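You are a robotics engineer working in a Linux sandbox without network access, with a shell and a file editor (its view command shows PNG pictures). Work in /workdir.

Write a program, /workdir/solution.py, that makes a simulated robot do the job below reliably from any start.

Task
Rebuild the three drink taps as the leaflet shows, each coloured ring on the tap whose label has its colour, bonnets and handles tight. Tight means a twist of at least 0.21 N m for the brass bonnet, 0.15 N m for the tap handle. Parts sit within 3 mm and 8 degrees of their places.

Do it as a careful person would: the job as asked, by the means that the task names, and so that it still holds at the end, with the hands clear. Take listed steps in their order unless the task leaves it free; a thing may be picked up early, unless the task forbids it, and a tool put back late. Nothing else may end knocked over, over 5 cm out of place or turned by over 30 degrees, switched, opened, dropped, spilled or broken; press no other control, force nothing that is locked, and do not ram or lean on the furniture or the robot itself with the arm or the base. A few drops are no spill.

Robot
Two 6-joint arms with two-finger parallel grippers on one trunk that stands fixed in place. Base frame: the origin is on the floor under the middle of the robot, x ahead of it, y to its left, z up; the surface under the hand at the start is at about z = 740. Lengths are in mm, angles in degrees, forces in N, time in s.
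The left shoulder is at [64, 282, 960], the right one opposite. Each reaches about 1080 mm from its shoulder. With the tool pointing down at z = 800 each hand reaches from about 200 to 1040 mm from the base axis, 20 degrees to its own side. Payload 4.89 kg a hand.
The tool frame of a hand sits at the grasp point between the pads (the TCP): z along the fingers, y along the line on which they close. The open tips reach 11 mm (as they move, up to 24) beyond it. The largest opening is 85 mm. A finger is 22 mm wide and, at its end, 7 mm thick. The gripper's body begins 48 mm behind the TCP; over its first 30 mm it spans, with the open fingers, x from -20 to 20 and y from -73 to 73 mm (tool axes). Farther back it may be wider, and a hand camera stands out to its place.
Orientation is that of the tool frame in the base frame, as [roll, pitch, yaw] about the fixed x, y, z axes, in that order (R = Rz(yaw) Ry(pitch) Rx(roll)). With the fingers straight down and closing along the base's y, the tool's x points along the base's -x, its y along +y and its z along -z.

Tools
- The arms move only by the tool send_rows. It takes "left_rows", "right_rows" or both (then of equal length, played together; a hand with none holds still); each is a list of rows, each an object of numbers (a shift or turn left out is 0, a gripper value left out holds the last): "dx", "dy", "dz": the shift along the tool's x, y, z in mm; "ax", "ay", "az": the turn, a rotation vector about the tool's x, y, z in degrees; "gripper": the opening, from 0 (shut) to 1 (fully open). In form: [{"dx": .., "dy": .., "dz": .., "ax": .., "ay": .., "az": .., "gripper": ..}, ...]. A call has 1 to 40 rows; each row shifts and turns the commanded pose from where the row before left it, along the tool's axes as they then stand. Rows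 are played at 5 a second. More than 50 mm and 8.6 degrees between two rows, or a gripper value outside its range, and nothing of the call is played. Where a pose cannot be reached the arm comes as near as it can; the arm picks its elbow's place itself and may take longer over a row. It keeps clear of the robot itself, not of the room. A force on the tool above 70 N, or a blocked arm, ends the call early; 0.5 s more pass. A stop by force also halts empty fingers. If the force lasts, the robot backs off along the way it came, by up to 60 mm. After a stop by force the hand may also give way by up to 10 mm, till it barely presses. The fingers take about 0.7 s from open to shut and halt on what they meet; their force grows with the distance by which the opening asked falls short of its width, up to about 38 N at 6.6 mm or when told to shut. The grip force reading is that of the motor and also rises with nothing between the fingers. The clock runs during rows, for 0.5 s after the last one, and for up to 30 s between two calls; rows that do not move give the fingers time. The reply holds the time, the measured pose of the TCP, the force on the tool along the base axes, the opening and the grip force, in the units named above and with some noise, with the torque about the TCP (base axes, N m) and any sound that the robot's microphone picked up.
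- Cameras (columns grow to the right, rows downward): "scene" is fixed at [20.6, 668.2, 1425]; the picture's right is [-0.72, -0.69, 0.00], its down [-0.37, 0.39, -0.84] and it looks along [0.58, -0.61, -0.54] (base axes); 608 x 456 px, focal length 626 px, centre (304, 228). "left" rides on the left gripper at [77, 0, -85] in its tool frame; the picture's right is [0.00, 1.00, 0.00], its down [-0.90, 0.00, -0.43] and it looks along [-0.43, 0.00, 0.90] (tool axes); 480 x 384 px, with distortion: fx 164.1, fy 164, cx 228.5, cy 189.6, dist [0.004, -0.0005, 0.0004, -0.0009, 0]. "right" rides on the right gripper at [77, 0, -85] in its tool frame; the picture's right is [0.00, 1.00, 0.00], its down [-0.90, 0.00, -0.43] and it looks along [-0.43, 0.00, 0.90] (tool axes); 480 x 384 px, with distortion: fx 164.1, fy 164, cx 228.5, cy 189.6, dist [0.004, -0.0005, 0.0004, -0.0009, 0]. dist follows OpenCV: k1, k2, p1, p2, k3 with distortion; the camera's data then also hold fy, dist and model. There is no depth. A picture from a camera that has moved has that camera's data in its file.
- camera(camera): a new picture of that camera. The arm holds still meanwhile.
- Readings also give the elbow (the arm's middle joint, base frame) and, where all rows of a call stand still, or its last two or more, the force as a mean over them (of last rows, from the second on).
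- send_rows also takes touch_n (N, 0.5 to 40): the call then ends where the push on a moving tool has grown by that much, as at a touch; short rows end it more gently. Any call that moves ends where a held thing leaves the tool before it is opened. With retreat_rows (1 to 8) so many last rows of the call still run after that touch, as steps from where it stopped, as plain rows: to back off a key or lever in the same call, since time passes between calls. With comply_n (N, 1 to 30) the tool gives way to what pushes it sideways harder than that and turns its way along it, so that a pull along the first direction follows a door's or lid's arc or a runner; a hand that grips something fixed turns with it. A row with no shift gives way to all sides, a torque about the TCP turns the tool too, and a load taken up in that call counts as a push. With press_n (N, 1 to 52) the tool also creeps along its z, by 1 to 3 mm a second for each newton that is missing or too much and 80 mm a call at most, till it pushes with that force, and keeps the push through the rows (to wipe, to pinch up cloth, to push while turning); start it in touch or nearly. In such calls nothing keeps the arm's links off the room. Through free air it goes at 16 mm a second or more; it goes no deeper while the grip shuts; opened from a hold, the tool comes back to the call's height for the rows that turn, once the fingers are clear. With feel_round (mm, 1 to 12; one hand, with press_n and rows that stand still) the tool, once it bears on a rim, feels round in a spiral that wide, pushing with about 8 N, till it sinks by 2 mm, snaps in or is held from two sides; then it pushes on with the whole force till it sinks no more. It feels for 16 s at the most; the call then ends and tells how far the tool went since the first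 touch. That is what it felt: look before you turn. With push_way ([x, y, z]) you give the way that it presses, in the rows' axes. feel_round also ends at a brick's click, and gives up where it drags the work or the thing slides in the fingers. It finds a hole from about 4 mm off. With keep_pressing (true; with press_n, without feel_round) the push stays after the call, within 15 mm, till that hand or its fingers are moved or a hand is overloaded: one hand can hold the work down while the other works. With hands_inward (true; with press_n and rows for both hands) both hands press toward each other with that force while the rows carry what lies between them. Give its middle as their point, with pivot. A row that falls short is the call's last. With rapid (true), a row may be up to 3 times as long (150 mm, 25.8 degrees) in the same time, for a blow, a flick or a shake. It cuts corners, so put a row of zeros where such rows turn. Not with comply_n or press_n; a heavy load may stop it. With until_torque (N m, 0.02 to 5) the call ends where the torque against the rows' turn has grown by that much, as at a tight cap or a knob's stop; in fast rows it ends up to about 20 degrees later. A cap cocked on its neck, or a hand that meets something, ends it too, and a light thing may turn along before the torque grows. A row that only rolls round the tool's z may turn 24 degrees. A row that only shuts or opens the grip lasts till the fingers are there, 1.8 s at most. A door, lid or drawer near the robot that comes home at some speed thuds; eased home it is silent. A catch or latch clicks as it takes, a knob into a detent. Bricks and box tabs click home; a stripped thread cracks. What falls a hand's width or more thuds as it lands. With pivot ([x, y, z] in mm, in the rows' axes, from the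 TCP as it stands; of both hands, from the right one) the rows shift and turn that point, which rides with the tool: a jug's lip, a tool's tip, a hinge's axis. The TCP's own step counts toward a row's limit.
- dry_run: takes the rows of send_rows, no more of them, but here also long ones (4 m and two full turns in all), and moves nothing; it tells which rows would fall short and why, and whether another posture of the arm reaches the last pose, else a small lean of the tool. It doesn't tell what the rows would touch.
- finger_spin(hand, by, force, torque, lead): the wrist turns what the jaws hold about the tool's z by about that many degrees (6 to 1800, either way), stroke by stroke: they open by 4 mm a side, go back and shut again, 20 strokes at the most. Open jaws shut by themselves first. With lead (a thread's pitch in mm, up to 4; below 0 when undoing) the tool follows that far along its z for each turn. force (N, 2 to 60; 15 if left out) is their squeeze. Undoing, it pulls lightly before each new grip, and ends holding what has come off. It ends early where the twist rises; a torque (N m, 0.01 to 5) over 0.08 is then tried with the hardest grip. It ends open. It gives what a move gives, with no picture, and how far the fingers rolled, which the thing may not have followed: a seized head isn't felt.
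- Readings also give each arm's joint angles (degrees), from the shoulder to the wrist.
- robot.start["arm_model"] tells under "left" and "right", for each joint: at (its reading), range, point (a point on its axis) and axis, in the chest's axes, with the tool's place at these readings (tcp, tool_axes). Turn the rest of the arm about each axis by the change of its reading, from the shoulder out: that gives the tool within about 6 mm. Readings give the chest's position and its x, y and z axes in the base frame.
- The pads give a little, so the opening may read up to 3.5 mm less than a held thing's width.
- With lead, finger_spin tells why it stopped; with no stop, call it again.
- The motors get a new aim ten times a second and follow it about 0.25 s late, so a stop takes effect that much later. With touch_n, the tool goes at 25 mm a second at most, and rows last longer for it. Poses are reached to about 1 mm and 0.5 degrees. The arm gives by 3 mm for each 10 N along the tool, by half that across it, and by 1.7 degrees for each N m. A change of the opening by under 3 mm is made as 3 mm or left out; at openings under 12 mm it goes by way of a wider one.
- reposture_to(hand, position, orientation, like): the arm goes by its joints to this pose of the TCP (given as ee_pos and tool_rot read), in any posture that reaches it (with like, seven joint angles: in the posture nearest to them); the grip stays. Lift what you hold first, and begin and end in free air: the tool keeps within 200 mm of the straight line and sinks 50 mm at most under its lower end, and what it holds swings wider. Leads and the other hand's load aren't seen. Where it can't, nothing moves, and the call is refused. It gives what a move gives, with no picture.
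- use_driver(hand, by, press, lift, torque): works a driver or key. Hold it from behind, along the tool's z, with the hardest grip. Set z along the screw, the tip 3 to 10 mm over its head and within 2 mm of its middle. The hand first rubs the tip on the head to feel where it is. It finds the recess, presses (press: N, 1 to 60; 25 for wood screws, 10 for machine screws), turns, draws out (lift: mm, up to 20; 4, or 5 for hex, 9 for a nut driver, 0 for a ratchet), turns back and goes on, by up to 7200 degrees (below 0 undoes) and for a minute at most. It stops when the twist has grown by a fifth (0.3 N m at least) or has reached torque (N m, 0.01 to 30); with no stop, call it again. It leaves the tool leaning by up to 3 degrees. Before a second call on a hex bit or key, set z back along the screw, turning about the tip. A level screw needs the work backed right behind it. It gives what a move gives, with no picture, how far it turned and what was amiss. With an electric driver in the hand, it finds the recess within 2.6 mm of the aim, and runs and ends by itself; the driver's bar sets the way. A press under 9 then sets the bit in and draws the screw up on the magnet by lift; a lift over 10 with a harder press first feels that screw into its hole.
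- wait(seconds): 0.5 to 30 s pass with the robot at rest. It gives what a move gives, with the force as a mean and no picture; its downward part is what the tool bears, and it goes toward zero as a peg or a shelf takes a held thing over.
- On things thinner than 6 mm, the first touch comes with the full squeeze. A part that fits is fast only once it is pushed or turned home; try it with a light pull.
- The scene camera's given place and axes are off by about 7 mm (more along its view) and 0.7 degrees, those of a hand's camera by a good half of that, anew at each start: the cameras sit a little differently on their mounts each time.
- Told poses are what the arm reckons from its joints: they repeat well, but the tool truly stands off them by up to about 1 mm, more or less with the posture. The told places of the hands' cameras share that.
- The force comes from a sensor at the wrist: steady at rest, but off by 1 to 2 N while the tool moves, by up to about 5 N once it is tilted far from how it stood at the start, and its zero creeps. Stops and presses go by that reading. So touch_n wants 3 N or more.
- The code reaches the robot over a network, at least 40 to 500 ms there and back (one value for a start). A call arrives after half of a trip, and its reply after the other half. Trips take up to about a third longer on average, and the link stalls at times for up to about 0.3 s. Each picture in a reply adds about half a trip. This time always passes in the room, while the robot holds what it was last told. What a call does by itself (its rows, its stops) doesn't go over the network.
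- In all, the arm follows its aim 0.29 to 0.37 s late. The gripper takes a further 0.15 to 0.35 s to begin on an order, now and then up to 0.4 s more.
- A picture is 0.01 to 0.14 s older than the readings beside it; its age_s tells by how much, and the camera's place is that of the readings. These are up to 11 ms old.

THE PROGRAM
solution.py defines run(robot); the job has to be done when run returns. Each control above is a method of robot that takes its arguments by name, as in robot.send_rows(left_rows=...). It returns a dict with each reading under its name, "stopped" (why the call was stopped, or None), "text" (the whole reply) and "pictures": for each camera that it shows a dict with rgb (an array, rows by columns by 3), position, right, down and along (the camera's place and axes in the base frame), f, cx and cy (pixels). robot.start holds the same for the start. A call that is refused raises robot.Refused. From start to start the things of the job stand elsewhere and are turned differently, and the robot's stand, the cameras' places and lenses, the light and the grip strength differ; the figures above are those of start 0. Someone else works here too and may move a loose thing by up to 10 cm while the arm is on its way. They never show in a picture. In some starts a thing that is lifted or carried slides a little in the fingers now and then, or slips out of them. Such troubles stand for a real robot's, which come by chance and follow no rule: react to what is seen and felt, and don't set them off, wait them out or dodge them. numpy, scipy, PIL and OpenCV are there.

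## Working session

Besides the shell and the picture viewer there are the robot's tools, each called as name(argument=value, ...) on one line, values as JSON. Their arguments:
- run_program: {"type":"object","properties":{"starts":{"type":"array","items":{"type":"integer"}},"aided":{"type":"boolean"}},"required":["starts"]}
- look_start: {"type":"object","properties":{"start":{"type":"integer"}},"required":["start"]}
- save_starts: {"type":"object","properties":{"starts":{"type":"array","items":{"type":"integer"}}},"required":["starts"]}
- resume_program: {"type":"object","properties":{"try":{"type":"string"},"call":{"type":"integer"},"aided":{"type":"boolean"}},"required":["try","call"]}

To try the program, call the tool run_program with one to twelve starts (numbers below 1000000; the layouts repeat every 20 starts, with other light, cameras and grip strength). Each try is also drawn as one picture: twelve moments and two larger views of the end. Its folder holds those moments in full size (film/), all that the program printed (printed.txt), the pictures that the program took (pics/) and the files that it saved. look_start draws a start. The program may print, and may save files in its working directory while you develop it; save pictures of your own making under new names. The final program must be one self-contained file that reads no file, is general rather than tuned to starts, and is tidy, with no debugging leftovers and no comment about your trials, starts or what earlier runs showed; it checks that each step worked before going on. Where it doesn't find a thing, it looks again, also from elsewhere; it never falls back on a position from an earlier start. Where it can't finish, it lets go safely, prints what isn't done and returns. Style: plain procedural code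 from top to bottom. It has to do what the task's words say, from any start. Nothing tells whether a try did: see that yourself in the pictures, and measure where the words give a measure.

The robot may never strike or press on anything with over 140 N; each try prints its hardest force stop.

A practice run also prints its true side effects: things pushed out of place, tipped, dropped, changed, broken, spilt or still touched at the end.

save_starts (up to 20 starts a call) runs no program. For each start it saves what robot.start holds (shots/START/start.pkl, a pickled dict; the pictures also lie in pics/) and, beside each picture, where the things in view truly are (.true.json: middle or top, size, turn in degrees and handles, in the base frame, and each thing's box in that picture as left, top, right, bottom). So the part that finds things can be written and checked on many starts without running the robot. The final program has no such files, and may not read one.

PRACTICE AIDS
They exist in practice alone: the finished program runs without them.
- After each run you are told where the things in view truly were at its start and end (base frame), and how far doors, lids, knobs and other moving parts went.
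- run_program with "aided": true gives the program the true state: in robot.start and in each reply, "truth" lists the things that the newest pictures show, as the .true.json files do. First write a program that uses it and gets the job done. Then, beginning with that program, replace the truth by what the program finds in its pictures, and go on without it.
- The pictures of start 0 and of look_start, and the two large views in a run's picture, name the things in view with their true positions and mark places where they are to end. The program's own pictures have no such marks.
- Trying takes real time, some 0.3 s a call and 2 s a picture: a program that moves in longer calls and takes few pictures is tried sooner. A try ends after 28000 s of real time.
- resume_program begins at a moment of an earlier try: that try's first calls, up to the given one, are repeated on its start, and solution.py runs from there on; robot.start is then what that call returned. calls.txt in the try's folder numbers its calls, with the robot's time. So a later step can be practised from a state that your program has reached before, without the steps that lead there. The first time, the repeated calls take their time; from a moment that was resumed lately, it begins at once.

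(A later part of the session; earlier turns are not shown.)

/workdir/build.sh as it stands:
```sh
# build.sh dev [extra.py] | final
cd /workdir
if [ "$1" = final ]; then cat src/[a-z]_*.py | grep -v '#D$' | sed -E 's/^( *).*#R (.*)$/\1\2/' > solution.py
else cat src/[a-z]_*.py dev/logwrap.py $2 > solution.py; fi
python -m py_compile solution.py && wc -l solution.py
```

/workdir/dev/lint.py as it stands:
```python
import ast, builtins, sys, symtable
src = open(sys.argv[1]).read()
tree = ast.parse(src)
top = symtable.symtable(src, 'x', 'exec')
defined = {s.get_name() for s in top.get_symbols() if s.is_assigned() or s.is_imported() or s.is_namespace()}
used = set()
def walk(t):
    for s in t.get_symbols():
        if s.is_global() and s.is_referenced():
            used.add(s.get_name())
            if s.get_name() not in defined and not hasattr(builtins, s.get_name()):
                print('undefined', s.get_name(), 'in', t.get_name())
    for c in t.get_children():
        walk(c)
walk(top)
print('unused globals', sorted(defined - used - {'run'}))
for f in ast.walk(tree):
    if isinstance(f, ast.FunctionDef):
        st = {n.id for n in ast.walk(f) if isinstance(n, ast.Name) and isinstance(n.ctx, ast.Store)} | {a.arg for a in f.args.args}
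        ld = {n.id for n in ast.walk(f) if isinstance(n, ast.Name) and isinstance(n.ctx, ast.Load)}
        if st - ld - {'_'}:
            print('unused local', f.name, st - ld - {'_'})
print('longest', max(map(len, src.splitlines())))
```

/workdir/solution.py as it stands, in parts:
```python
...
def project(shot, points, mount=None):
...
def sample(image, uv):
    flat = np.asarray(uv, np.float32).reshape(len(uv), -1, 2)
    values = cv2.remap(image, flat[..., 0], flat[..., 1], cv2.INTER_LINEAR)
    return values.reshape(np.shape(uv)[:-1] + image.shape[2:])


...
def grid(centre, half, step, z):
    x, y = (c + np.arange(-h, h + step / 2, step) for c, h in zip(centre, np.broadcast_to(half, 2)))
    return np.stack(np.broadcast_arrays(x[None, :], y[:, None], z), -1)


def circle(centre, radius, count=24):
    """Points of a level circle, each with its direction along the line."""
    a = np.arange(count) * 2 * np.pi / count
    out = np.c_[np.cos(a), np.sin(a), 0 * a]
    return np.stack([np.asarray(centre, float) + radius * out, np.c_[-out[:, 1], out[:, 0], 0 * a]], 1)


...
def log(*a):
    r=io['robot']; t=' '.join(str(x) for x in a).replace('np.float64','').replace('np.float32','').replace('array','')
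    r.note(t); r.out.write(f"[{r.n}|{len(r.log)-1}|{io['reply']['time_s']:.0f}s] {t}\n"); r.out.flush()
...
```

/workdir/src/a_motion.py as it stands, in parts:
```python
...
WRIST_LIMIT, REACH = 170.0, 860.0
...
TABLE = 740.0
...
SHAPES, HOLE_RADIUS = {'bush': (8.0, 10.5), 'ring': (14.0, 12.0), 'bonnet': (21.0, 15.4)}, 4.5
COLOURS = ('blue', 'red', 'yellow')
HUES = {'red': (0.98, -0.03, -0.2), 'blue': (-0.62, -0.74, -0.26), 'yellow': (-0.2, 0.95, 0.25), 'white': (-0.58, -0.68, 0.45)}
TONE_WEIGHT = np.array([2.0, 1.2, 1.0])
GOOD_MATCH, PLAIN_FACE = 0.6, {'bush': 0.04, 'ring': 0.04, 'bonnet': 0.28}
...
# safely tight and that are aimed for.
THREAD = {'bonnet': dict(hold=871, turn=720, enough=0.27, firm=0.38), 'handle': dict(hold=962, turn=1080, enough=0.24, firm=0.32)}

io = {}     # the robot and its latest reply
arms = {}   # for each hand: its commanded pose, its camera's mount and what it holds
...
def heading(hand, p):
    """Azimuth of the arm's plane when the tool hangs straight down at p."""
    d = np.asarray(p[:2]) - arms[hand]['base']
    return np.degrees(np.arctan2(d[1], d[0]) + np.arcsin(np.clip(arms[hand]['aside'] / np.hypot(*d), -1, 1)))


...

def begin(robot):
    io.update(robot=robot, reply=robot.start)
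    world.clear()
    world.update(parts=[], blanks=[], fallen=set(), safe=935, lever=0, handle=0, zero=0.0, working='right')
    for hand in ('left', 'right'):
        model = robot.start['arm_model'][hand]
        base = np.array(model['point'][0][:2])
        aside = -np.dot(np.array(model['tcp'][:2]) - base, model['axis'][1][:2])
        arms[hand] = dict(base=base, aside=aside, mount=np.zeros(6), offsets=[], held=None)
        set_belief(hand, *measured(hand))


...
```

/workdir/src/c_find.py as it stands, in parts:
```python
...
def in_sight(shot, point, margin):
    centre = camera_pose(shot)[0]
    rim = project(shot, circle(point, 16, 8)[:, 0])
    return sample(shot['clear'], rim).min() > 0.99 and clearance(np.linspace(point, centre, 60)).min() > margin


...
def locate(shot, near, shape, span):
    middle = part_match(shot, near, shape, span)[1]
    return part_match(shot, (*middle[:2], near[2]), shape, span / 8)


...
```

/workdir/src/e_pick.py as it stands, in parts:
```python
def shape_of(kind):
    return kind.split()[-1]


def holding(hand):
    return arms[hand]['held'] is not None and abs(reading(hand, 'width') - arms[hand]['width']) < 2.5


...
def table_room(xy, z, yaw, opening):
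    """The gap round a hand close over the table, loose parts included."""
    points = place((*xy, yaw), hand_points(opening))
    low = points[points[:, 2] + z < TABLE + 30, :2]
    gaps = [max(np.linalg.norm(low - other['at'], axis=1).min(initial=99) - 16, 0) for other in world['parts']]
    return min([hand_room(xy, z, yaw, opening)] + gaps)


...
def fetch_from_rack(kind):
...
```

```bash
cd /workdir; python - <<'E'
for p,title in (('src/b_camera.py','Pictures and geometry'),('src/c_find.py','Finding things in pictures'),('src/d_look.py','Looking round'),('src/e_pick.py','Picking up and carrying'),('src/f_fit.py','Assembling')):
    s=open(p).read(); open(p,'w').write('\n\n# '+title+'\n\n'+s[2:])
E
sh build.sh final; python dev/lint.py solution.py; grep -n "log(\|#D\|#R\|traceback" solution.py; awk 'length>130' solution.py | cut -c1-140; sed -n '/^# Picking up/,$p' solution.py
```

```text
1137 solution.py
unused globals []
longest 133
193:    red, green, blue = np.moveaxis(np.log((smooth + 6) / (arm['wood'] + 6)), 2, 0)
    own, around = (sample(shot['tone'], project(shot, points)) for points in (grid(spot[:2], 8, 2, spot[2]), circle(spot, 32)[:, 0]))
            if colour in {'bush': ('white',), 'bonnet': ('yellow', 'white'), 'ring': COLOURS}[shape] and in_sight(shot, middle, 0):
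    levels = ((-22, 11, half + 8), (0, 11, half + 11), (20, 13, half + 24), (48, 20, half + 42), (78, 20, half + 42), (78, 33, 22))
    return (np.linalg.norm(xy - arms[hand]['base'], axis=-1) < REACH - margin) & (xy[..., 0] > 200 + 0.4 * abs(xy[..., 1]) + margin)
    if seen is None and stray['kind'] != 'stray' and locate(shot, (*stray['at'], TABLE), shape_of(stray['kind']), 6)[0] > GOOD_MATCH:
# Picking up and carrying

def shape_of(kind):
    return kind.split()[-1]


def holding(hand):
    return arms[hand]['held'] is not None and abs(reading(hand, 'width') - arms[hand]['width']) < 2.5


def release(hand):
    grip(hand, HOLD[shape_of(arms[hand]['held'])]['opening'])
    arms[hand]['held'] = None


def seize(hand, kind, width=None):
    """Shuts the jaws on a part, and opens them again if what they meet is not as wide as it should be."""
    arms[hand].update(held=kind, width=grip(hand, 0), gripped_at=measured(hand)[0][2])
    if abs(arms[hand]['width'] - (width or HOLD[shape_of(kind)]['width'])) > 1.8:
        release(hand)
    return holding(hand)


def hand_points(opening):
    """Points on the gripper and its camera, in the frame of a level hand with z up."""
    half = opening / 2
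    levels = ((-22, 11, half + 8), (0, 11, half + 11), (20, 13, half + 24), (48, 20, half + 42), (78, 20, half + 42), (78, 33, 22))
    points = [(i * x, j * y, z) for z, x, y in levels for i in (-1, 0, 1) for j in (-1, 1)]
    return np.array(points + [(-x, y, z) for x in (57, 85, 112) for y in (-22, 22) for z in (74, 110)], float)


def hand_room(xy, z, yaw, opening):
    """The gap between a level hand and the head, the rack and the leaflet."""
    return clearance(place((*xy, yaw), hand_points(opening)) + [0, 0, z]).min()


def table_room(xy, z, yaw, opening):
    """The gap round a hand close over the table, loose parts included."""
    points = place((*xy, yaw), hand_points(opening))
    low = points[points[:, 2] + z < TABLE + 30, :2]
    gaps = [max(np.linalg.norm(low - other['at'], axis=1).min(initial=99) - 16, 0) for other in world['parts']]
    return min([hand_room(xy, z, yaw, opening)] + gaps)


def grasp_yaw(hand, xy, hold, wish):
    """The yaw nearest to the one wished for at which the hand has room round a part."""
    yaws = heading(hand, xy) + np.arange(-160, 161, 5)
    return max(yaws, key=lambda yaw: min(table_room(xy, hold['take'], yaw, hold['opening']), 15) - 0.01 * abs(yaw - wish))


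def reaches(hand, xy, margin=0.0):
    """Whether the hand gets down to the table there: neither too far out, nor too close beside the trunk."""
    return (np.linalg.norm(xy - arms[hand]['base'], axis=-1) < REACH - margin) & (xy[..., 0] > 200 + 0.4 * abs(xy[..., 1]) + margin)


def forget(part):
    world['parts'] = [other for other in world['parts'] if other is not part]


def remember(kind, at):
    world['parts'].append(dict(kind=kind, at=at, range=400, votes={kind: 1}))
    return world['parts'][-1]


def candidates(kind):
    """The known parts of a kind, nearest first, and after them the strays."""
    return sorted((part for part in world['parts'] if part['kind'] in (kind, 'stray')),
                  key=lambda part: (part['kind'] != kind, np.linalg.norm(part['at'] - arms['left']['base'])))


def look_around(hand, xy):
    for yaw in arms[hand]['yaw'] + np.array([0, 150]):
        note_parts(look(hand, xy, 980, yaw))


def search(kind):
    """Looks over the whole table, from more and more sides, until a part of this kind shows."""
    for turn, hand in itertools.product((0, 130, -130), ('left', 'right')):
        for x, y, yaw in VIEWS[hand]:
            note_parts(look(hand, (x - abs(turn), y), VIEW_Z, yaw + turn))
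            if candidates(kind):
                return
    raise RuntimeError('no %s was found' % kind)


def approach(hand, kind, xy, yaw):
    """Brings the open hand close over a part on the table and looks between the fingers."""
    hold = HOLD[shape_of(kind)]
    if hand_room(xy, hold['take'], yaw, hold['opening']) < -3:
        raise RuntimeError('the hand has no room round the %s' % kind)
    travel(hand, xy, hold['take'] + 36, yaw, opening=hold['opening'])
    return unmasked(picture(hand))


def pick(hand, kind, xy, width=None, tilt=0.0):
    """Goes down round a part, the hand leaning by tilt, and grips it."""
    sine = np.sin(np.radians(tilt))
    xy, take = xy + 21 * sine * direction(arms[hand]['yaw']), HOLD[shape_of(kind)]['take'] + 10 * abs(sine)
    move(hand, (*xy, take + 20), lean=turn_y(tilt), settle=True)
    move(hand, (*xy, take), lean=turn_y(tilt), step=5, touch_n=6)
    return measured(hand)[0][2] < take + 3 and seize(hand, kind, width)


def take_part(hand, part):
    """Takes an upright part off the table. False if it is not there, or not in the jaws afterwards."""
    kind, shape = part['kind'], shape_of(part['kind'])
    forget(part)
    yaw = grasp_yaw(hand, part['at'], HOLD[shape], wrist_yaw(hand, part['at'], world['head'][2] + 90))
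    shot = approach(hand, kind, part['at'], yaw)
    score, middle, top = locate(shot, (*part['at'], TABLE), shape, 9)
    xy = exact_middle(shot, shape, middle[:2])[0]
    colour = max(COLOURS, key=lambda name: np.dot(top[:2] * TONE_WEIGHT[:2], HUES[name][:2]))
    if score > GOOD_MATCH and kind_of(shape, colour) == kind and pick(hand, kind, xy):
        return True
    look_around(hand, part['at'])
    for other in world['parts']:
        if other['kind'] == kind and np.linalg.norm(other['at'] - part['at']) < 6:
            other.update(kind='stray', votes={'stray': 10})
    return False


def free_spot(near, behind=(0.0, 0.0)):
    """A clear piece of table that both arms reach, with nothing in the way from there to behind it."""
    spots = grid(*AREA, MAP_STEP, TABLE + 5)
    good = cv2.blur(world['table'], (21, 21)) > 0.93
    for hand in arms:
        good &= reaches(hand, spots[..., :2], 50)
    for shift in np.linspace((0, 0, 0), (*behind, 0), 4):
        good &= clearance(spots + shift) > 75
        for part in world['parts']:
            good &= np.linalg.norm((spots + shift)[..., :2] - part['at'], axis=2) > 65
    if not good.any():
        raise RuntimeError('there is no free spot on the table')
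    return min(spots[good][:, :2], key=lambda spot: np.linalg.norm(spot - near))


def carry(hand, xy, z, yaw):
    """Brings the held part to xy and z. If it is lost on the way, looks where it went and gives False.

    A small part stays close over the table as far as the hand has room, so that it cannot fall far."""
    arm = arms[hand]
    shape = shape_of(arm['held'])
    low, arrived = HOLD[shape]['take'] + LOW_CARRY, False
    if shape in SHAPES and arm['p'][2] < low + 5:
        poses = np.linspace((*arm['p'][:2], arm['yaw']), (*xy, yaw), 60)
        room = np.array([hand_room(pose[:2], low, pose[2], arm['width']) for pose in poses])
        count = np.logical_and.accumulate(room >= min(25, room[0] - 1)).sum()
        for pose in poses[[0, count - 1]]:
            if holding(hand):
                move_freely(hand, (*pose[:2], low), pose[2], step=25)
        arrived = count == len(poses) and z <= low
    if holding(hand) and not arrived:
        travel(hand, xy, z, yaw, HOLD[shape]['carry'])
    if not holding(hand):
        world['fallen'].add(arm['held'])
        arm['held'] = None
        look_around(hand, arm['p'][:2])
    return holding(hand)


def set_down(hand):
    """Stands the held part on the nearest free spot."""
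    kind = arms[hand]['held']
    hold = HOLD[shape_of(kind)]
    spot = free_spot(arms[hand]['p'][:2])
    if carry(hand, spot, hold['take'] + LOW_CARRY, grasp_yaw(hand, spot, hold, arms[hand]['yaw'])):
        move(hand, (*spot, hold['take'] + 12), settle=True)
        move(hand, (*spot, hold['take'] - 2), step=4, touch_n=4)
        release(hand)
        remember(kind, spot)


def tip_over(yaw):
    """The right hand leans the part that it holds, the side toward its camera up, and lets it settle on the table."""
    lean = turn_y(TIP_TO)
    spot = free_spot(TIP_AT, 240 * direction(yaw))
    if carry('right', spot, HOLD[shape_of(arms['right']['held'])]['take'] + LOW_CARRY, yaw):
        move_freely('right', (*spot, TABLE + 42), yaw, lean=lean, settle=True)
        move('right', (*spot, TABLE + 15), yaw, lean, step=3, touch_n=4)
        release('right')
        move_freely('right', (*spot, TABLE + 90), yaw, lean=lean)
        move_freely('right', (*spot, TABLE + 130), yaw, settle=True)
        look_around('right', spot)


def look_down_on(hand, at):
    """A picture with the camera right above a spot, as low as there is room for."""
    views = [(at + CAMERA_AT[0] * direction(yaw), z, yaw) for z in (776, 795, 850, world['safe'])
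             for yaw in heading(hand, at) + np.array([150, -150, 120, -120, 90, -90, 60, -60])]
    xy, z, yaw = next(view for view in views if view[1] > 850 or (reaches(hand, view[0]) and table_room(*view, 50) > 15))
    travel(hand, xy, z, wrist_yaw(hand, xy, yaw), opening=50)
    return picture(hand)


def stand_up(stray):
    """Looks closely at a part that may have fallen over, and returns it if it stands upright.

    A part on its side or upside down is given a quarter turn instead, always the same way round."""
    forget(stray)
    hand = 'right' if reaches('right', stray['at']) else 'left'
    shot = look_down_on(hand, stray['at'])
    seen = plan_view(shot, stray['at'])
    if seen is None and stray['kind'] != 'stray' and locate(shot, (*stray['at'], TABLE), shape_of(stray['kind']), 6)[0] > GOOD_MATCH:
        seen = stray['kind'], stray['at'], None
    if seen is None:
        world['blanks'].append(stray['at'])
        return look_around(hand, stray['at'])
    kind, at, axis = seen
    if axis is None and right_way_up(shot, shape_of(kind), at):
        return remember(kind, at)
    world['fallen'].add(kind)
    hold, wish = HOLD[shape_of(kind)], heading('right', TIP_AT) - 70
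    if axis is None:
        yaw, by_ends = grasp_yaw(hand, at, hold, wish), False
    else:
        grasps = [(wrist_yaw(hand, at, axis + 90 * k), k % 2) for k in range(4)]
        yaw, by_ends = max((grasp for grasp in grasps if abs(grasp[0] - heading(hand, at)) < WRIST_LIMIT), key=lambda grasp: (
            min(table_room(at, hold['take'], grasp[0], hold['opening']), 6) - 4 * grasp[1] - 0.002 * abs(grasp[0] - wish)))
    tipping = hand == 'right' and not by_ends
    approach(hand, kind, at, yaw)
    if not pick(hand, kind, at, SHAPES[shape_of(kind)][0] if by_ends else None, TIP_FROM if tipping else 0.0):
        look_around(hand, at)
    elif tipping:
        tip_over(wish)
    else:
        set_down(hand)


def fetch_part(kind):
    """Gets a bush, a bonnet or a ring into the left hand; the right hand brings over what is out of its reach."""
    for _ in range(16):
        if not candidates(kind):
            search(kind)
        part = candidates(kind)[0]
        if part['kind'] != kind or kind in world['fallen']:
            part = stand_up(part)
        if part is None or part['kind'] != kind:
            continue
        if reaches('left', part['at']):
            if take_part('left', part):
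                return
        elif take_part('right', part):
            set_down('right')
    raise RuntimeError('the %s could not be picked up' % kind)


def rack_slot(kind, rack):
    return place(rack, (RACK_X[kind], RACK_Y[world[kind]], 0))[:2]


def fetch_from_rack(kind):
    hold = HOLD[kind]
    for _ in range(5):
        find_rack()
        rack = world['rack']
        xy = rack_slot(kind, rack)
        travel('left', xy, hold['take'] + 38, wrist_yaw('left', xy, rack[2] + 180), opening=hold['opening'])
        shot = picture('left')
        pose, share = fit_rack(shot, rack, (3, 2))
        in_place = share > 0.4 and np.linalg.norm(rack_slot(kind, pose) - xy) < 4
        if in_place and not move('left', (*xy, hold['take']), step=5, touch_n=6) and seize('left', kind):
            move('left', (*xy, hold['take'] + 30), step=8)
            return
    raise RuntimeError('no %s could be taken from the rack' % kind)


# Assembling

def height():
    return measured('left')[0][2]


def pressing(rows, force, **options):
    """Plays rows while the left hand presses down; returns why they were stopped, or None."""
    stopped = send('left', rows, press_n=force, **options)['stopped']
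    p, rotation = measured('left')
    set_belief('left', p - [0, 0, 0.3 * max(reading('left', 'contact_force')[2], 0)], rotation)
    return stopped


def lower_home(aim, top, seat):
    """Lowers the held part from top to seat, feeling for the way where it meets a rim. True if it got there."""
    kind, yaw = arms['left']['held'], arms['left']['yaw']
    move('left', (*aim, top), settle=True)
    for radius in (3, 4, 6, 0):
        move('left', (*aim, seat - 5), yaw, step=3, touch_n=4)
        before = height()
        if radius and before > seat + 3.5 and holding('left'):
            pressing([{}] * 5, 6, feel_round=radius)
        if not holding('left'):
            move('left', (*aim, top), yaw)
            release('left')
            return not move('left', (*aim, seat + 2), yaw, step=5, touch_n=4) and seize('left', kind)
        if height() < seat + 3.5:
            return True
        if height() > before - 2:
            move('left', (*aim, before + 4), yaw, settle=True)
    return False


def let_go():
    release('left')
    move('left', arms['left']['p'] + [0, 0, 30], step=15)


def put_back(hand):
    """Returns the held part to the table or to its place in the rack."""
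    kind = arms[hand]['held']
    if kind not in RACK_X:
        return set_down(hand)
    xy, take = rack_slot(kind, world['rack']), HOLD[kind]['take']
    if carry(hand, xy, take + 45, wrist_yaw(hand, xy, world['rack'][2] + 180)):
        lower_home(xy, take + 40, take)
    if holding(hand):
        let_go()


def over_tap(index):
    """Brings the held part over its tap. Returns where the TCP has to go down, or None if the part was lost."""
    shape = shape_of(arms['left']['held'])
    hold = HOLD[shape]
    for _ in range(3):
        head = world['head']
        yaw = wrist_yaw('left', tap_at(index), *((head[2], head[2] + 180) if shape == 'lever' else (head[2] + 90,)))
        if not carry('left', tap_at(index), hold['hover'], yaw):
            return None
        shot = picture('left')
        if head_in_place(shot, index, shape != 'lever'):
            break
        find_head_again(hold['carry'])
    else:
        raise RuntimeError('the tap head is not where it was measured')
    if shape not in SHAPES:
        return tap_at(index)
    foot = shot['tcp'][2] - (arms['left']['gripped_at'] - TABLE)
    middle = part_match(unmasked(shot), (*shot['tcp'][:2], foot), shape, 6)[1]
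    xy, share = exact_middle(unmasked(shot), shape, middle[:2], foot)
    off_middle = np.dot(xy - shot['tcp'][:2], direction(yaw)) if share > 0.3 else 0.0
    return tap_at(index) - off_middle * direction(yaw)


def regrip(index, z):
    """Lets go, winds the wrist back as far as it goes and takes hold again."""
    kind, xy = arms['left']['held'], tap_at(index)
    release('left')
    move('left', (*xy, z), heading('left', xy) + WRIST_LIMIT - 2, settle=True)
    world['zero'] = reading('left', 'moment')[2]
    return seize('left', kind)


def turn_left_over(index):
    return arms['left']['yaw'] - (heading('left', tap_at(index)) - WRIST_LIMIT + 2)


def nudge(angle):
    """Turns the held part a little; returns the torque with which it then resists being tightened."""
    send('left', [{'az': angle}, {}, {}])
    set_belief('left', arms['left']['p'], measured('left')[1])
    return reading('left', 'moment')[2] - world['zero']


def tighten(thread, index):
    """Turns on in small steps while the twist grows. True when it is firm, or stays high while the pads slip."""
    twists = []
    while turn_left_over(index) > 8:
        twists.append(nudge(4.0))
        high = sum(twist > thread['enough'] for twist in twists)
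        if high > 10 or (high > 1 and twists[-1] > thread['firm']):
            return True
        if len(twists) > 3 and max(twists[-4:]) < 0.06:
            break
    return False


def screw_down(kind, index):
    """Turns a bonnet or a handle down its thread and tightens it. What binds before the thread's end is backed off."""
    thread, turned = THREAD[kind], 0.0
    for _ in range(18):
        start, count = arms['left']['yaw'], int(turn_left_over(index) / 22)
        stopped = count > 0 and pressing([{'az': 22.0}] * count, 3, until_torque=0.12)
        if stopped and turned + start - arms['left']['yaw'] < thread['turn']:
            pressing([{'az': -22.0}] * max(1, int((start - arms['left']['yaw']) / 22)), 3)
        elif stopped and tighten(thread, index):
            if kind == 'handle':
                # The lever has twisted in its slot; this takes it back toward straight.
                nudge(-8.0)
            return True
        turned += start - arms['left']['yaw']
        if turn_left_over(index) < 60 and not regrip(index, min(height(), thread['hold'])):
            break
    return False


def mount(kind, index):
    """Fetches one part and fits it to a tap."""
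    shape = shape_of(kind)
    hold = HOLD[shape]
    for _ in range(5):
        if shape in RACK_X:
            fetch_from_rack(kind)
        else:
            fetch_part(kind)
        aim = over_tap(index)
        if aim is not None and lower_home(aim, hold['hover'] - 3, hold['seat']):
            break
        if holding('left'):
            move('left', (*arms['left']['p'][:2], hold['hover']), step=8)
            put_back('left')
    else:
        raise RuntimeError('the %s did not go onto its tap' % kind)
    if shape in RACK_X:
        world[kind] += 1
    tight = shape not in THREAD or screw_down(kind, index)
    if shape == 'handle':
        world['safe'] = 1010
    if holding('left'):
        let_go()
    if not tight:
        raise RuntimeError('the %s did not get tight' % kind)


def clear_hands():
    """Puts down what the working hand still holds and takes it out of the way."""
    hand = world['working']
    try:
        if holding(hand):
            put_back(hand)
        park(hand)
    except RuntimeError as trouble:
        print('The %s hand could not be cleared: %s.' % (hand, trouble))
        grip(hand, 50)


def run(robot):
    begin(robot)
    steps = [(shape, index) for shape in ('lever', 'bush', 'bonnet', 'ring', 'handle') for index in range(3)]
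    try:
        survey()
        while steps:
            shape, index = steps[0]
            mount(kind_of(shape, world['labels'][index]), index)
            steps.pop(0)
    except Exception as trouble:
        print('Stopped: %s. Not done: %s.' % (trouble, ', '.join('%s on tap %d' % (shape, index + 1) for shape, index in steps)))
    clear_hands()
```

```bash
cd /workdir; grep -h "LOST" runs/*/log.txt | awk '{print $3}' | sort | uniq -c; grep -h "in hand" runs/03[35]*/log.txt | tr -d '[]' | awk '{x=$(NF-1); if (x<0) x=-x; print x}' | sort -n | tail -4 | tr '\n' ' '; python - <<'E'
def sub(p,a,b):
    s=open(p).read(); assert s.count(a)==1,(p,a,s.count(a)); open(p,'w').write(s.replace(a,b))
sub('src/c_find.py','''    own, around = (sample(shot['tone'], project(shot, points)) for points in (grid(spot[:2], 8, 2, spot[2]), circle(spot, 32)[:, 0]))
''','''    own = sample(shot['tone'], project(shot, grid(spot[:2], 8, 2, spot[2])))
    around = sample(shot['tone'], project(shot, circle(spot, 32)[:, 0]))
''')
sub('src/c_find.py','''            if colour in {'bush': ('white',), 'bonnet': ('yellow', 'white'), 'ring': COLOURS}[shape] and in_sight(shot, middle, 0):
''','''            if colour in SHOWS_AS[shape] and in_sight(shot, middle, 0):
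''')
sub('src/a_motion.py','''HUES = {''','''SHOWS_AS = {'bush': ('white',), 'bonnet': ('yellow', 'white'), 'ring': COLOURS}
HUES = {''')
sub('src/a_motion.py',"firm=0.38), 'handle'","firm=0.38),\n          'handle'")
sub('src/e_pick.py','''(20, 13, half + 24), (48, 20''','''(20, 13, half + 24),
              (48, 20''')
sub('src/e_pick.py','''    return (np.linalg.norm(xy - arms[hand]['base'], axis=-1) < REACH - margin) & (xy[..., 0] > 200 + 0.4 * abs(xy[..., 1]) + margin)
''','''    near_enough = np.linalg.norm(xy - arms[hand]['base'], axis=-1) < REACH - margin
    return near_enough & (xy[..., 0] > 200 + 0.4 * abs(xy[..., 1]) + margin)
''')
sub('src/e_pick.py','''    if seen is None and stray['kind'] != 'stray' and locate(shot, (*stray['at'], TABLE), shape_of(stray['kind']), 6)[0] > GOOD_MATCH:
        seen = stray['kind'], stray['at'], None
''','''    shape = shape_of(stray['kind'])
    if seen is None and shape in SHAPES and locate(shot, (*stray['at'], TABLE), shape, 6)[0] > GOOD_MATCH:
        seen = stray['kind'], stray['at'], None
''')
sub('src/e_pick.py','''        yaw, by_ends = max((grasp for grasp in grasps if abs(grasp[0] - heading(hand, at)) < WRIST_LIMIT), key=lambda grasp: (
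            min(table_room(at, hold['take'], grasp[0], hold['opening']), 6) - 4 * grasp[1] - 0.002 * abs(grasp[0] - wish)))
''','''        merits = [min(table_room(at, hold['take'], yaw, hold['opening']), 6) - 4 * by_ends - 0.002 * abs(yaw - wish)
                  if abs(yaw - heading(hand, at)) < WRIST_LIMIT else -np.inf for yaw, by_ends in grasps]
        yaw, by_ends = grasps[np.argmax(merits)]
''')
sub('src/f_fit.py',"    except RuntimeError as trouble:\n        print('The %s hand","    except Exception as trouble:\n        print('The %s hand")
sub('src/f_fit.py','''        print('Stopped: %s. Not done: %s.' % (trouble, ', '.join('%s on tap %d' % (shape, index + 1) for shape, index in steps)))
''','''        left_over = ', '.join('%s on tap %d' % (shape, index + 1) for shape, index in steps)
        print('Stopped: %s. Not done: %s.' % (trouble, left_over))
''')
sub('src/a_motion.py','''def begin(robot):
''','''def begin(robot):
    """Sets up the records. In world, 'parts' are the loose parts, 'blanks' the spots that proved empty, 'fallen' the kinds
    that may lie wrongly, 'safe' the height clear of everything, and 'lever' and 'handle' count those fitted."""
''')
sub('src/f_fit.py','''        if not holding('left'):
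            log('ODD lost lowering')  #D
''','''        if not holding('left'):
            log('ODD lost lowering')  #D
            # It may have dropped into its place: feel for it there.
''')
sub('src/e_pick.py','''def fetch_from_rack(kind):
''','''def fetch_from_rack(kind):
    """Gets the next lever or handle into the left hand."""
''')
E
sh build.sh final; python dev/lint.py solution.py; sed -n '1,/^# Pictures and/p' solution.py
```

```text
      1 blue
      3 bonnet
      3 bush
      1 yellow
1.62 1.66 2.13 2.17 1149 solution.py
unused globals []
longest 129
"""Rebuilds the three drink taps in the leaflet's order: levers, bushes, bonnets, coloured rings, handles.

Everything is found with the hand cameras. The left hand assembles; the right hand brings over far parts.
Lengths are in mm and angles in degrees. The pose of a thing on the table is (x, y, yaw).
"""
import itertools

import cv2
import numpy as np
from scipy.optimize import least_squares
from scipy.spatial.transform import Rotation as Rot

# The robot.
CAMERA_AT = np.array([76.87, 0.0, -85.0])
CAMERA_AXES = np.array([[0, -0.9028, -0.43], [1, 0, 0], [0, -0.43, 0.9028]])
WRIST_LIMIT, REACH = 170.0, 860.0
PARK = {'left': (420, 520, 1100), 'right': (300, -690, 1100)}

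# The table: its height, the middle and half size of the mapped part, and the views (x, y, yaw) that cover it.
TABLE = 740.0
AREA, MAP_STEP = ((680.0, 50.0), (440.0, 620.0)), 5.0
PARTS_LEFT_LIMIT = 500.0
VIEWS = {'left': ((520, 320, 0), (760, 320, 0), (780, 60, 0), (690, -140, -25), (490, -250, -20), (520, 30, 0)),
         'right': ((520, -330, 0), (760, -330, 0), (800, -100, 15))}
VIEW_Z, SIGHT = 1030.0, 620.0

# The tap head, the rack and the leaflet, each in its own frame, and the boxes that the hand keeps clear of.
TAP_X = (-90.0, 0.0, 90.0)
NECK_Z, NECK_RADII = 852.0, (11.05, 6.8)
LABEL_Y, LABEL_Z, LABEL_HALF = -47.1, 752.2, (36.9, 11.9)
RACK_Z, RACK_HALF = 762.0, (55.0, 85.0)
RACK_X, RACK_Y = {'lever': 30.0, 'handle': -30.0}, (-60.0, 0.0, 60.0)
LEAFLET_HALF, LEAFLET_LEAN = 210.0, 0.6
BLOCKS = (('head', (-146, -62, 730), (146, 101, 753)), ('head', (-146, 38, 730), (146, 101, 847)),
          ('head', (-106, -52, 730), (106, 40, 815)), ('head', (-107, -17, 730), (107, 40, 895)),
          ('rack', (-56, -86, 730), (56, 86, 763)), ('rack', (24, -66, 730), (36, 66, 810)),
          ('rack', (-46, -76, 730), (-14, 76, 858)), ('leaflet', (0, -225, 730), (200, 225, 1010)))

# The loose parts: height and radius, their tones against wood, and how well they have to match in a picture.
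SHAPES, HOLE_RADIUS = {'bush': (8.0, 10.5), 'ring': (14.0, 12.0), 'bonnet': (21.0, 15.4)}, 4.5
COLOURS = ('blue', 'red', 'yellow')
SHOWS_AS = {'bush': ('white',), 'bonnet': ('yellow', 'white'), 'ring': COLOURS}
HUES = {'red': (0.98, -0.03, -0.2), 'blue': (-0.62, -0.74, -0.26), 'yellow': (-0.2, 0.95, 0.25), 'white': (-0.58, -0.68, 0.45)}
TONE_WEIGHT = np.array([2.0, 1.2, 1.0])
GOOD_MATCH, PLAIN_FACE = 0.6, {'bush': 0.04, 'ring': 0.04, 'bonnet': 0.28}

# For each kind: its width in the jaws, the opening for it, and the TCP's height when taking it, when carrying it,
# over the tap and when it has gone down as far as it goes without turning.
HOLD = {'lever': dict(width=7.9, opening=30, take=812, carry=975, hover=925, seat=895),
        'bush': dict(width=20.8, opening=40, take=765, carry=945, hover=924, seat=877.5),
        'bonnet': dict(width=30.4, opening=47, take=766, carry=945, hover=924, seat=876.4),
        'ring': dict(width=24.0, opening=42, take=766, carry=945, hover=925, seat=890.4),
        'handle': dict(width=28.3, opening=48, take=848, carry=1070, hover=985, seat=967)}
LOW_CARRY = 30.0
# Where the right hand likes to turn a fallen part over, and its lean before and after.
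TIP_AT, TIP_FROM, TIP_TO = (500.0, -280.0), -12.0, 68.0
# For each thread: the TCP's height for turning it, its least length in degrees, and the twists (N m) that are
# safely tight and that are aimed for.
THREAD = {'bonnet': dict(hold=871, turn=720, enough=0.27, firm=0.38),
          'handle': dict(hold=962, turn=1080, enough=0.24, firm=0.32)}

io = {}     # the robot and its latest reply
arms = {}   # for each hand: its commanded pose, its camera's mount and what it holds
world = {}  # what has been found and done so far


# Moving the arms

def turn_z(angle):
    return Rot.from_euler('z', angle, degrees=True)


def turn_y(angle):
    return Rot.from_euler('y', angle, degrees=True)


def direction(angle):
    return turn_z(angle).apply((1, 0, 0))[:2]


def wrap(angle):
    return (angle + 180.0) % 360.0 - 180.0


def tool_rotation(yaw, lean=None):
    lean = Rot.identity() if lean is None else lean
    return turn_z(yaw) * lean * turn_y(180)


def heading(hand, p):
    """Azimuth of the arm's plane when the tool hangs straight down at p."""
    d = np.asarray(p[:2]) - arms[hand]['base']
    return np.degrees(np.arctan2(d[1], d[0]) + np.arcsin(np.clip(arms[hand]['aside'] / np.hypot(*d), -1, 1)))


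def measured(hand):
    reply = io['reply']
    return np.array(reply[hand + '_ee_pos'], float), Rot.from_euler('xyz', reply[hand + '_tool_rot'], degrees=True)


def set_belief(hand, p, rotation):
    """Notes the commanded pose, with its yaw counted as the wrist joint stands."""
    joints = io['reply'][hand + '_joint angles']
    near = (joints[6] - joints[0]) * (1 if hand == 'left' else -1)
    flat = rotation * turn_y(180)
    z, w = flat.as_quat()[2:]
    yaw = near + wrap(np.degrees(2 * np.arctan2(z, w)) - near)
    arms[hand].update(p=np.array(p, float), yaw=yaw, lean=turn_z(-yaw) * flat)


def begin(robot):
    """Sets up the records. In world, 'parts' are the loose parts, 'blanks' the spots that proved empty, 'fallen' the kinds
    that may lie wrongly, 'safe' the height clear of everything, and 'lever' and 'handle' count those fitted."""
    io.update(robot=robot, reply=robot.start)
    world.clear()
    world.update(parts=[], blanks=[], fallen=set(), safe=935, lever=0, handle=0, zero=0.0, working='right')
    for hand in ('left', 'right'):
        model = robot.start['arm_model'][hand]
        base = np.array(model['point'][0][:2])
        aside = -np.dot(np.array(model['tcp'][:2]) - base, model['axis'][1][:2])
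        arms[hand] = dict(base=base, aside=aside, mount=np.zeros(6), offsets=[], held=None)
        set_belief(hand, *measured(hand))


def send(hand, rows, **options):
    for i in range(0, len(rows), 40):
        io['reply'] = io['robot'].send_rows(**{hand + '_rows': rows[i:i + 40]}, **options)
        if io['reply']['stopped']:
            break
    return io['reply']


def reading(hand, name):
    return io['reply'][hand + '_' + name]


def move(hand, p, yaw=None, lean=None, opening=None, step=45.0, settle=False, **options):
    """Straight move of the TCP; returns why it was stopped, or None."""
    arm = arms[hand]
    p = np.array(p, float)
    lean = Rot.identity() if lean is None else lean
    yaw = arm['yaw'] if yaw is None else yaw
    middle = heading(hand, p)
    if abs(yaw - middle) > WRIST_LIMIT + 3:
        yaw = middle + np.clip(wrap(yaw - middle), -WRIST_LIMIT, WRIST_LIMIT)
    tip = (arm['lean'].inv() * lean).as_rotvec()
    angle = abs(yaw - arm['yaw']) + np.degrees(np.linalg.norm(tip))
    count = max(1, int(np.ceil(np.linalg.norm(p - arm['p']) / step)), int(np.ceil(angle / (8 if options else 18))))
    if angle / count > 8:
        options['rapid'] = True
    rows, before = [], tool_rotation(arm['yaw'], arm['lean'])
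    for k in range(1, count + 1):
        now = tool_rotation(arm['yaw'] + (yaw - arm['yaw']) * k / count, arm['lean'] * Rot.from_rotvec(tip * k / count))
        values = np.r_[before.inv().apply((p - arm['p']) / count), (before.inv() * now).as_rotvec(degrees=True)]
        rows.append(dict(zip(('dx', 'dy', 'dz', 'ax', 'ay', 'az'), map(float, values))))
        before = now
    if opening is not None:
        rows[0]['gripper'] = opening / 85.0
    stopped = send(hand, rows + [{}] * (3 if settle else 0), **options)['stopped']
    q, rotation = measured(hand)
    aim = tool_rotation(yaw, lean)
    if stopped and 'line' in stopped:
        along = (p - arm['p']) / np.linalg.norm(p - arm['p'])
        set_belief(hand, arm['p'] + along * np.dot(q - arm['p'], along), aim)
    elif stopped or np.linalg.norm(q - p) > 12:
        set_belief(hand, q, rotation)
    elif settle:
        set_belief(hand, p + 0.6 * (q - p), aim * Rot.from_rotvec(0.6 * (aim.inv() * rotation).as_rotvec()))
    else:
        set_belief(hand, p, aim)
    return stopped


def grip(hand, opening):
    send(hand, [{'gripper': opening / 85.0}])
    return reading(hand, 'width')


# Pictures and geometry
```

```bash
cd /workdir; wc -l solution.py; python dev/lint.py solution.py; grep -n "#D\|#R\|truth\|log(" solution.py | head; ls
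```

```text
1149 solution.py
unused globals []
longest 129
197:    red, green, blue = np.moveaxis(np.log((smooth + 6) / (arm['wood'] + 6)), 2, 0)
__pycache__
build.sh
dev
pics
runs
shots
solution.py
src
src_v1
start0
v
```

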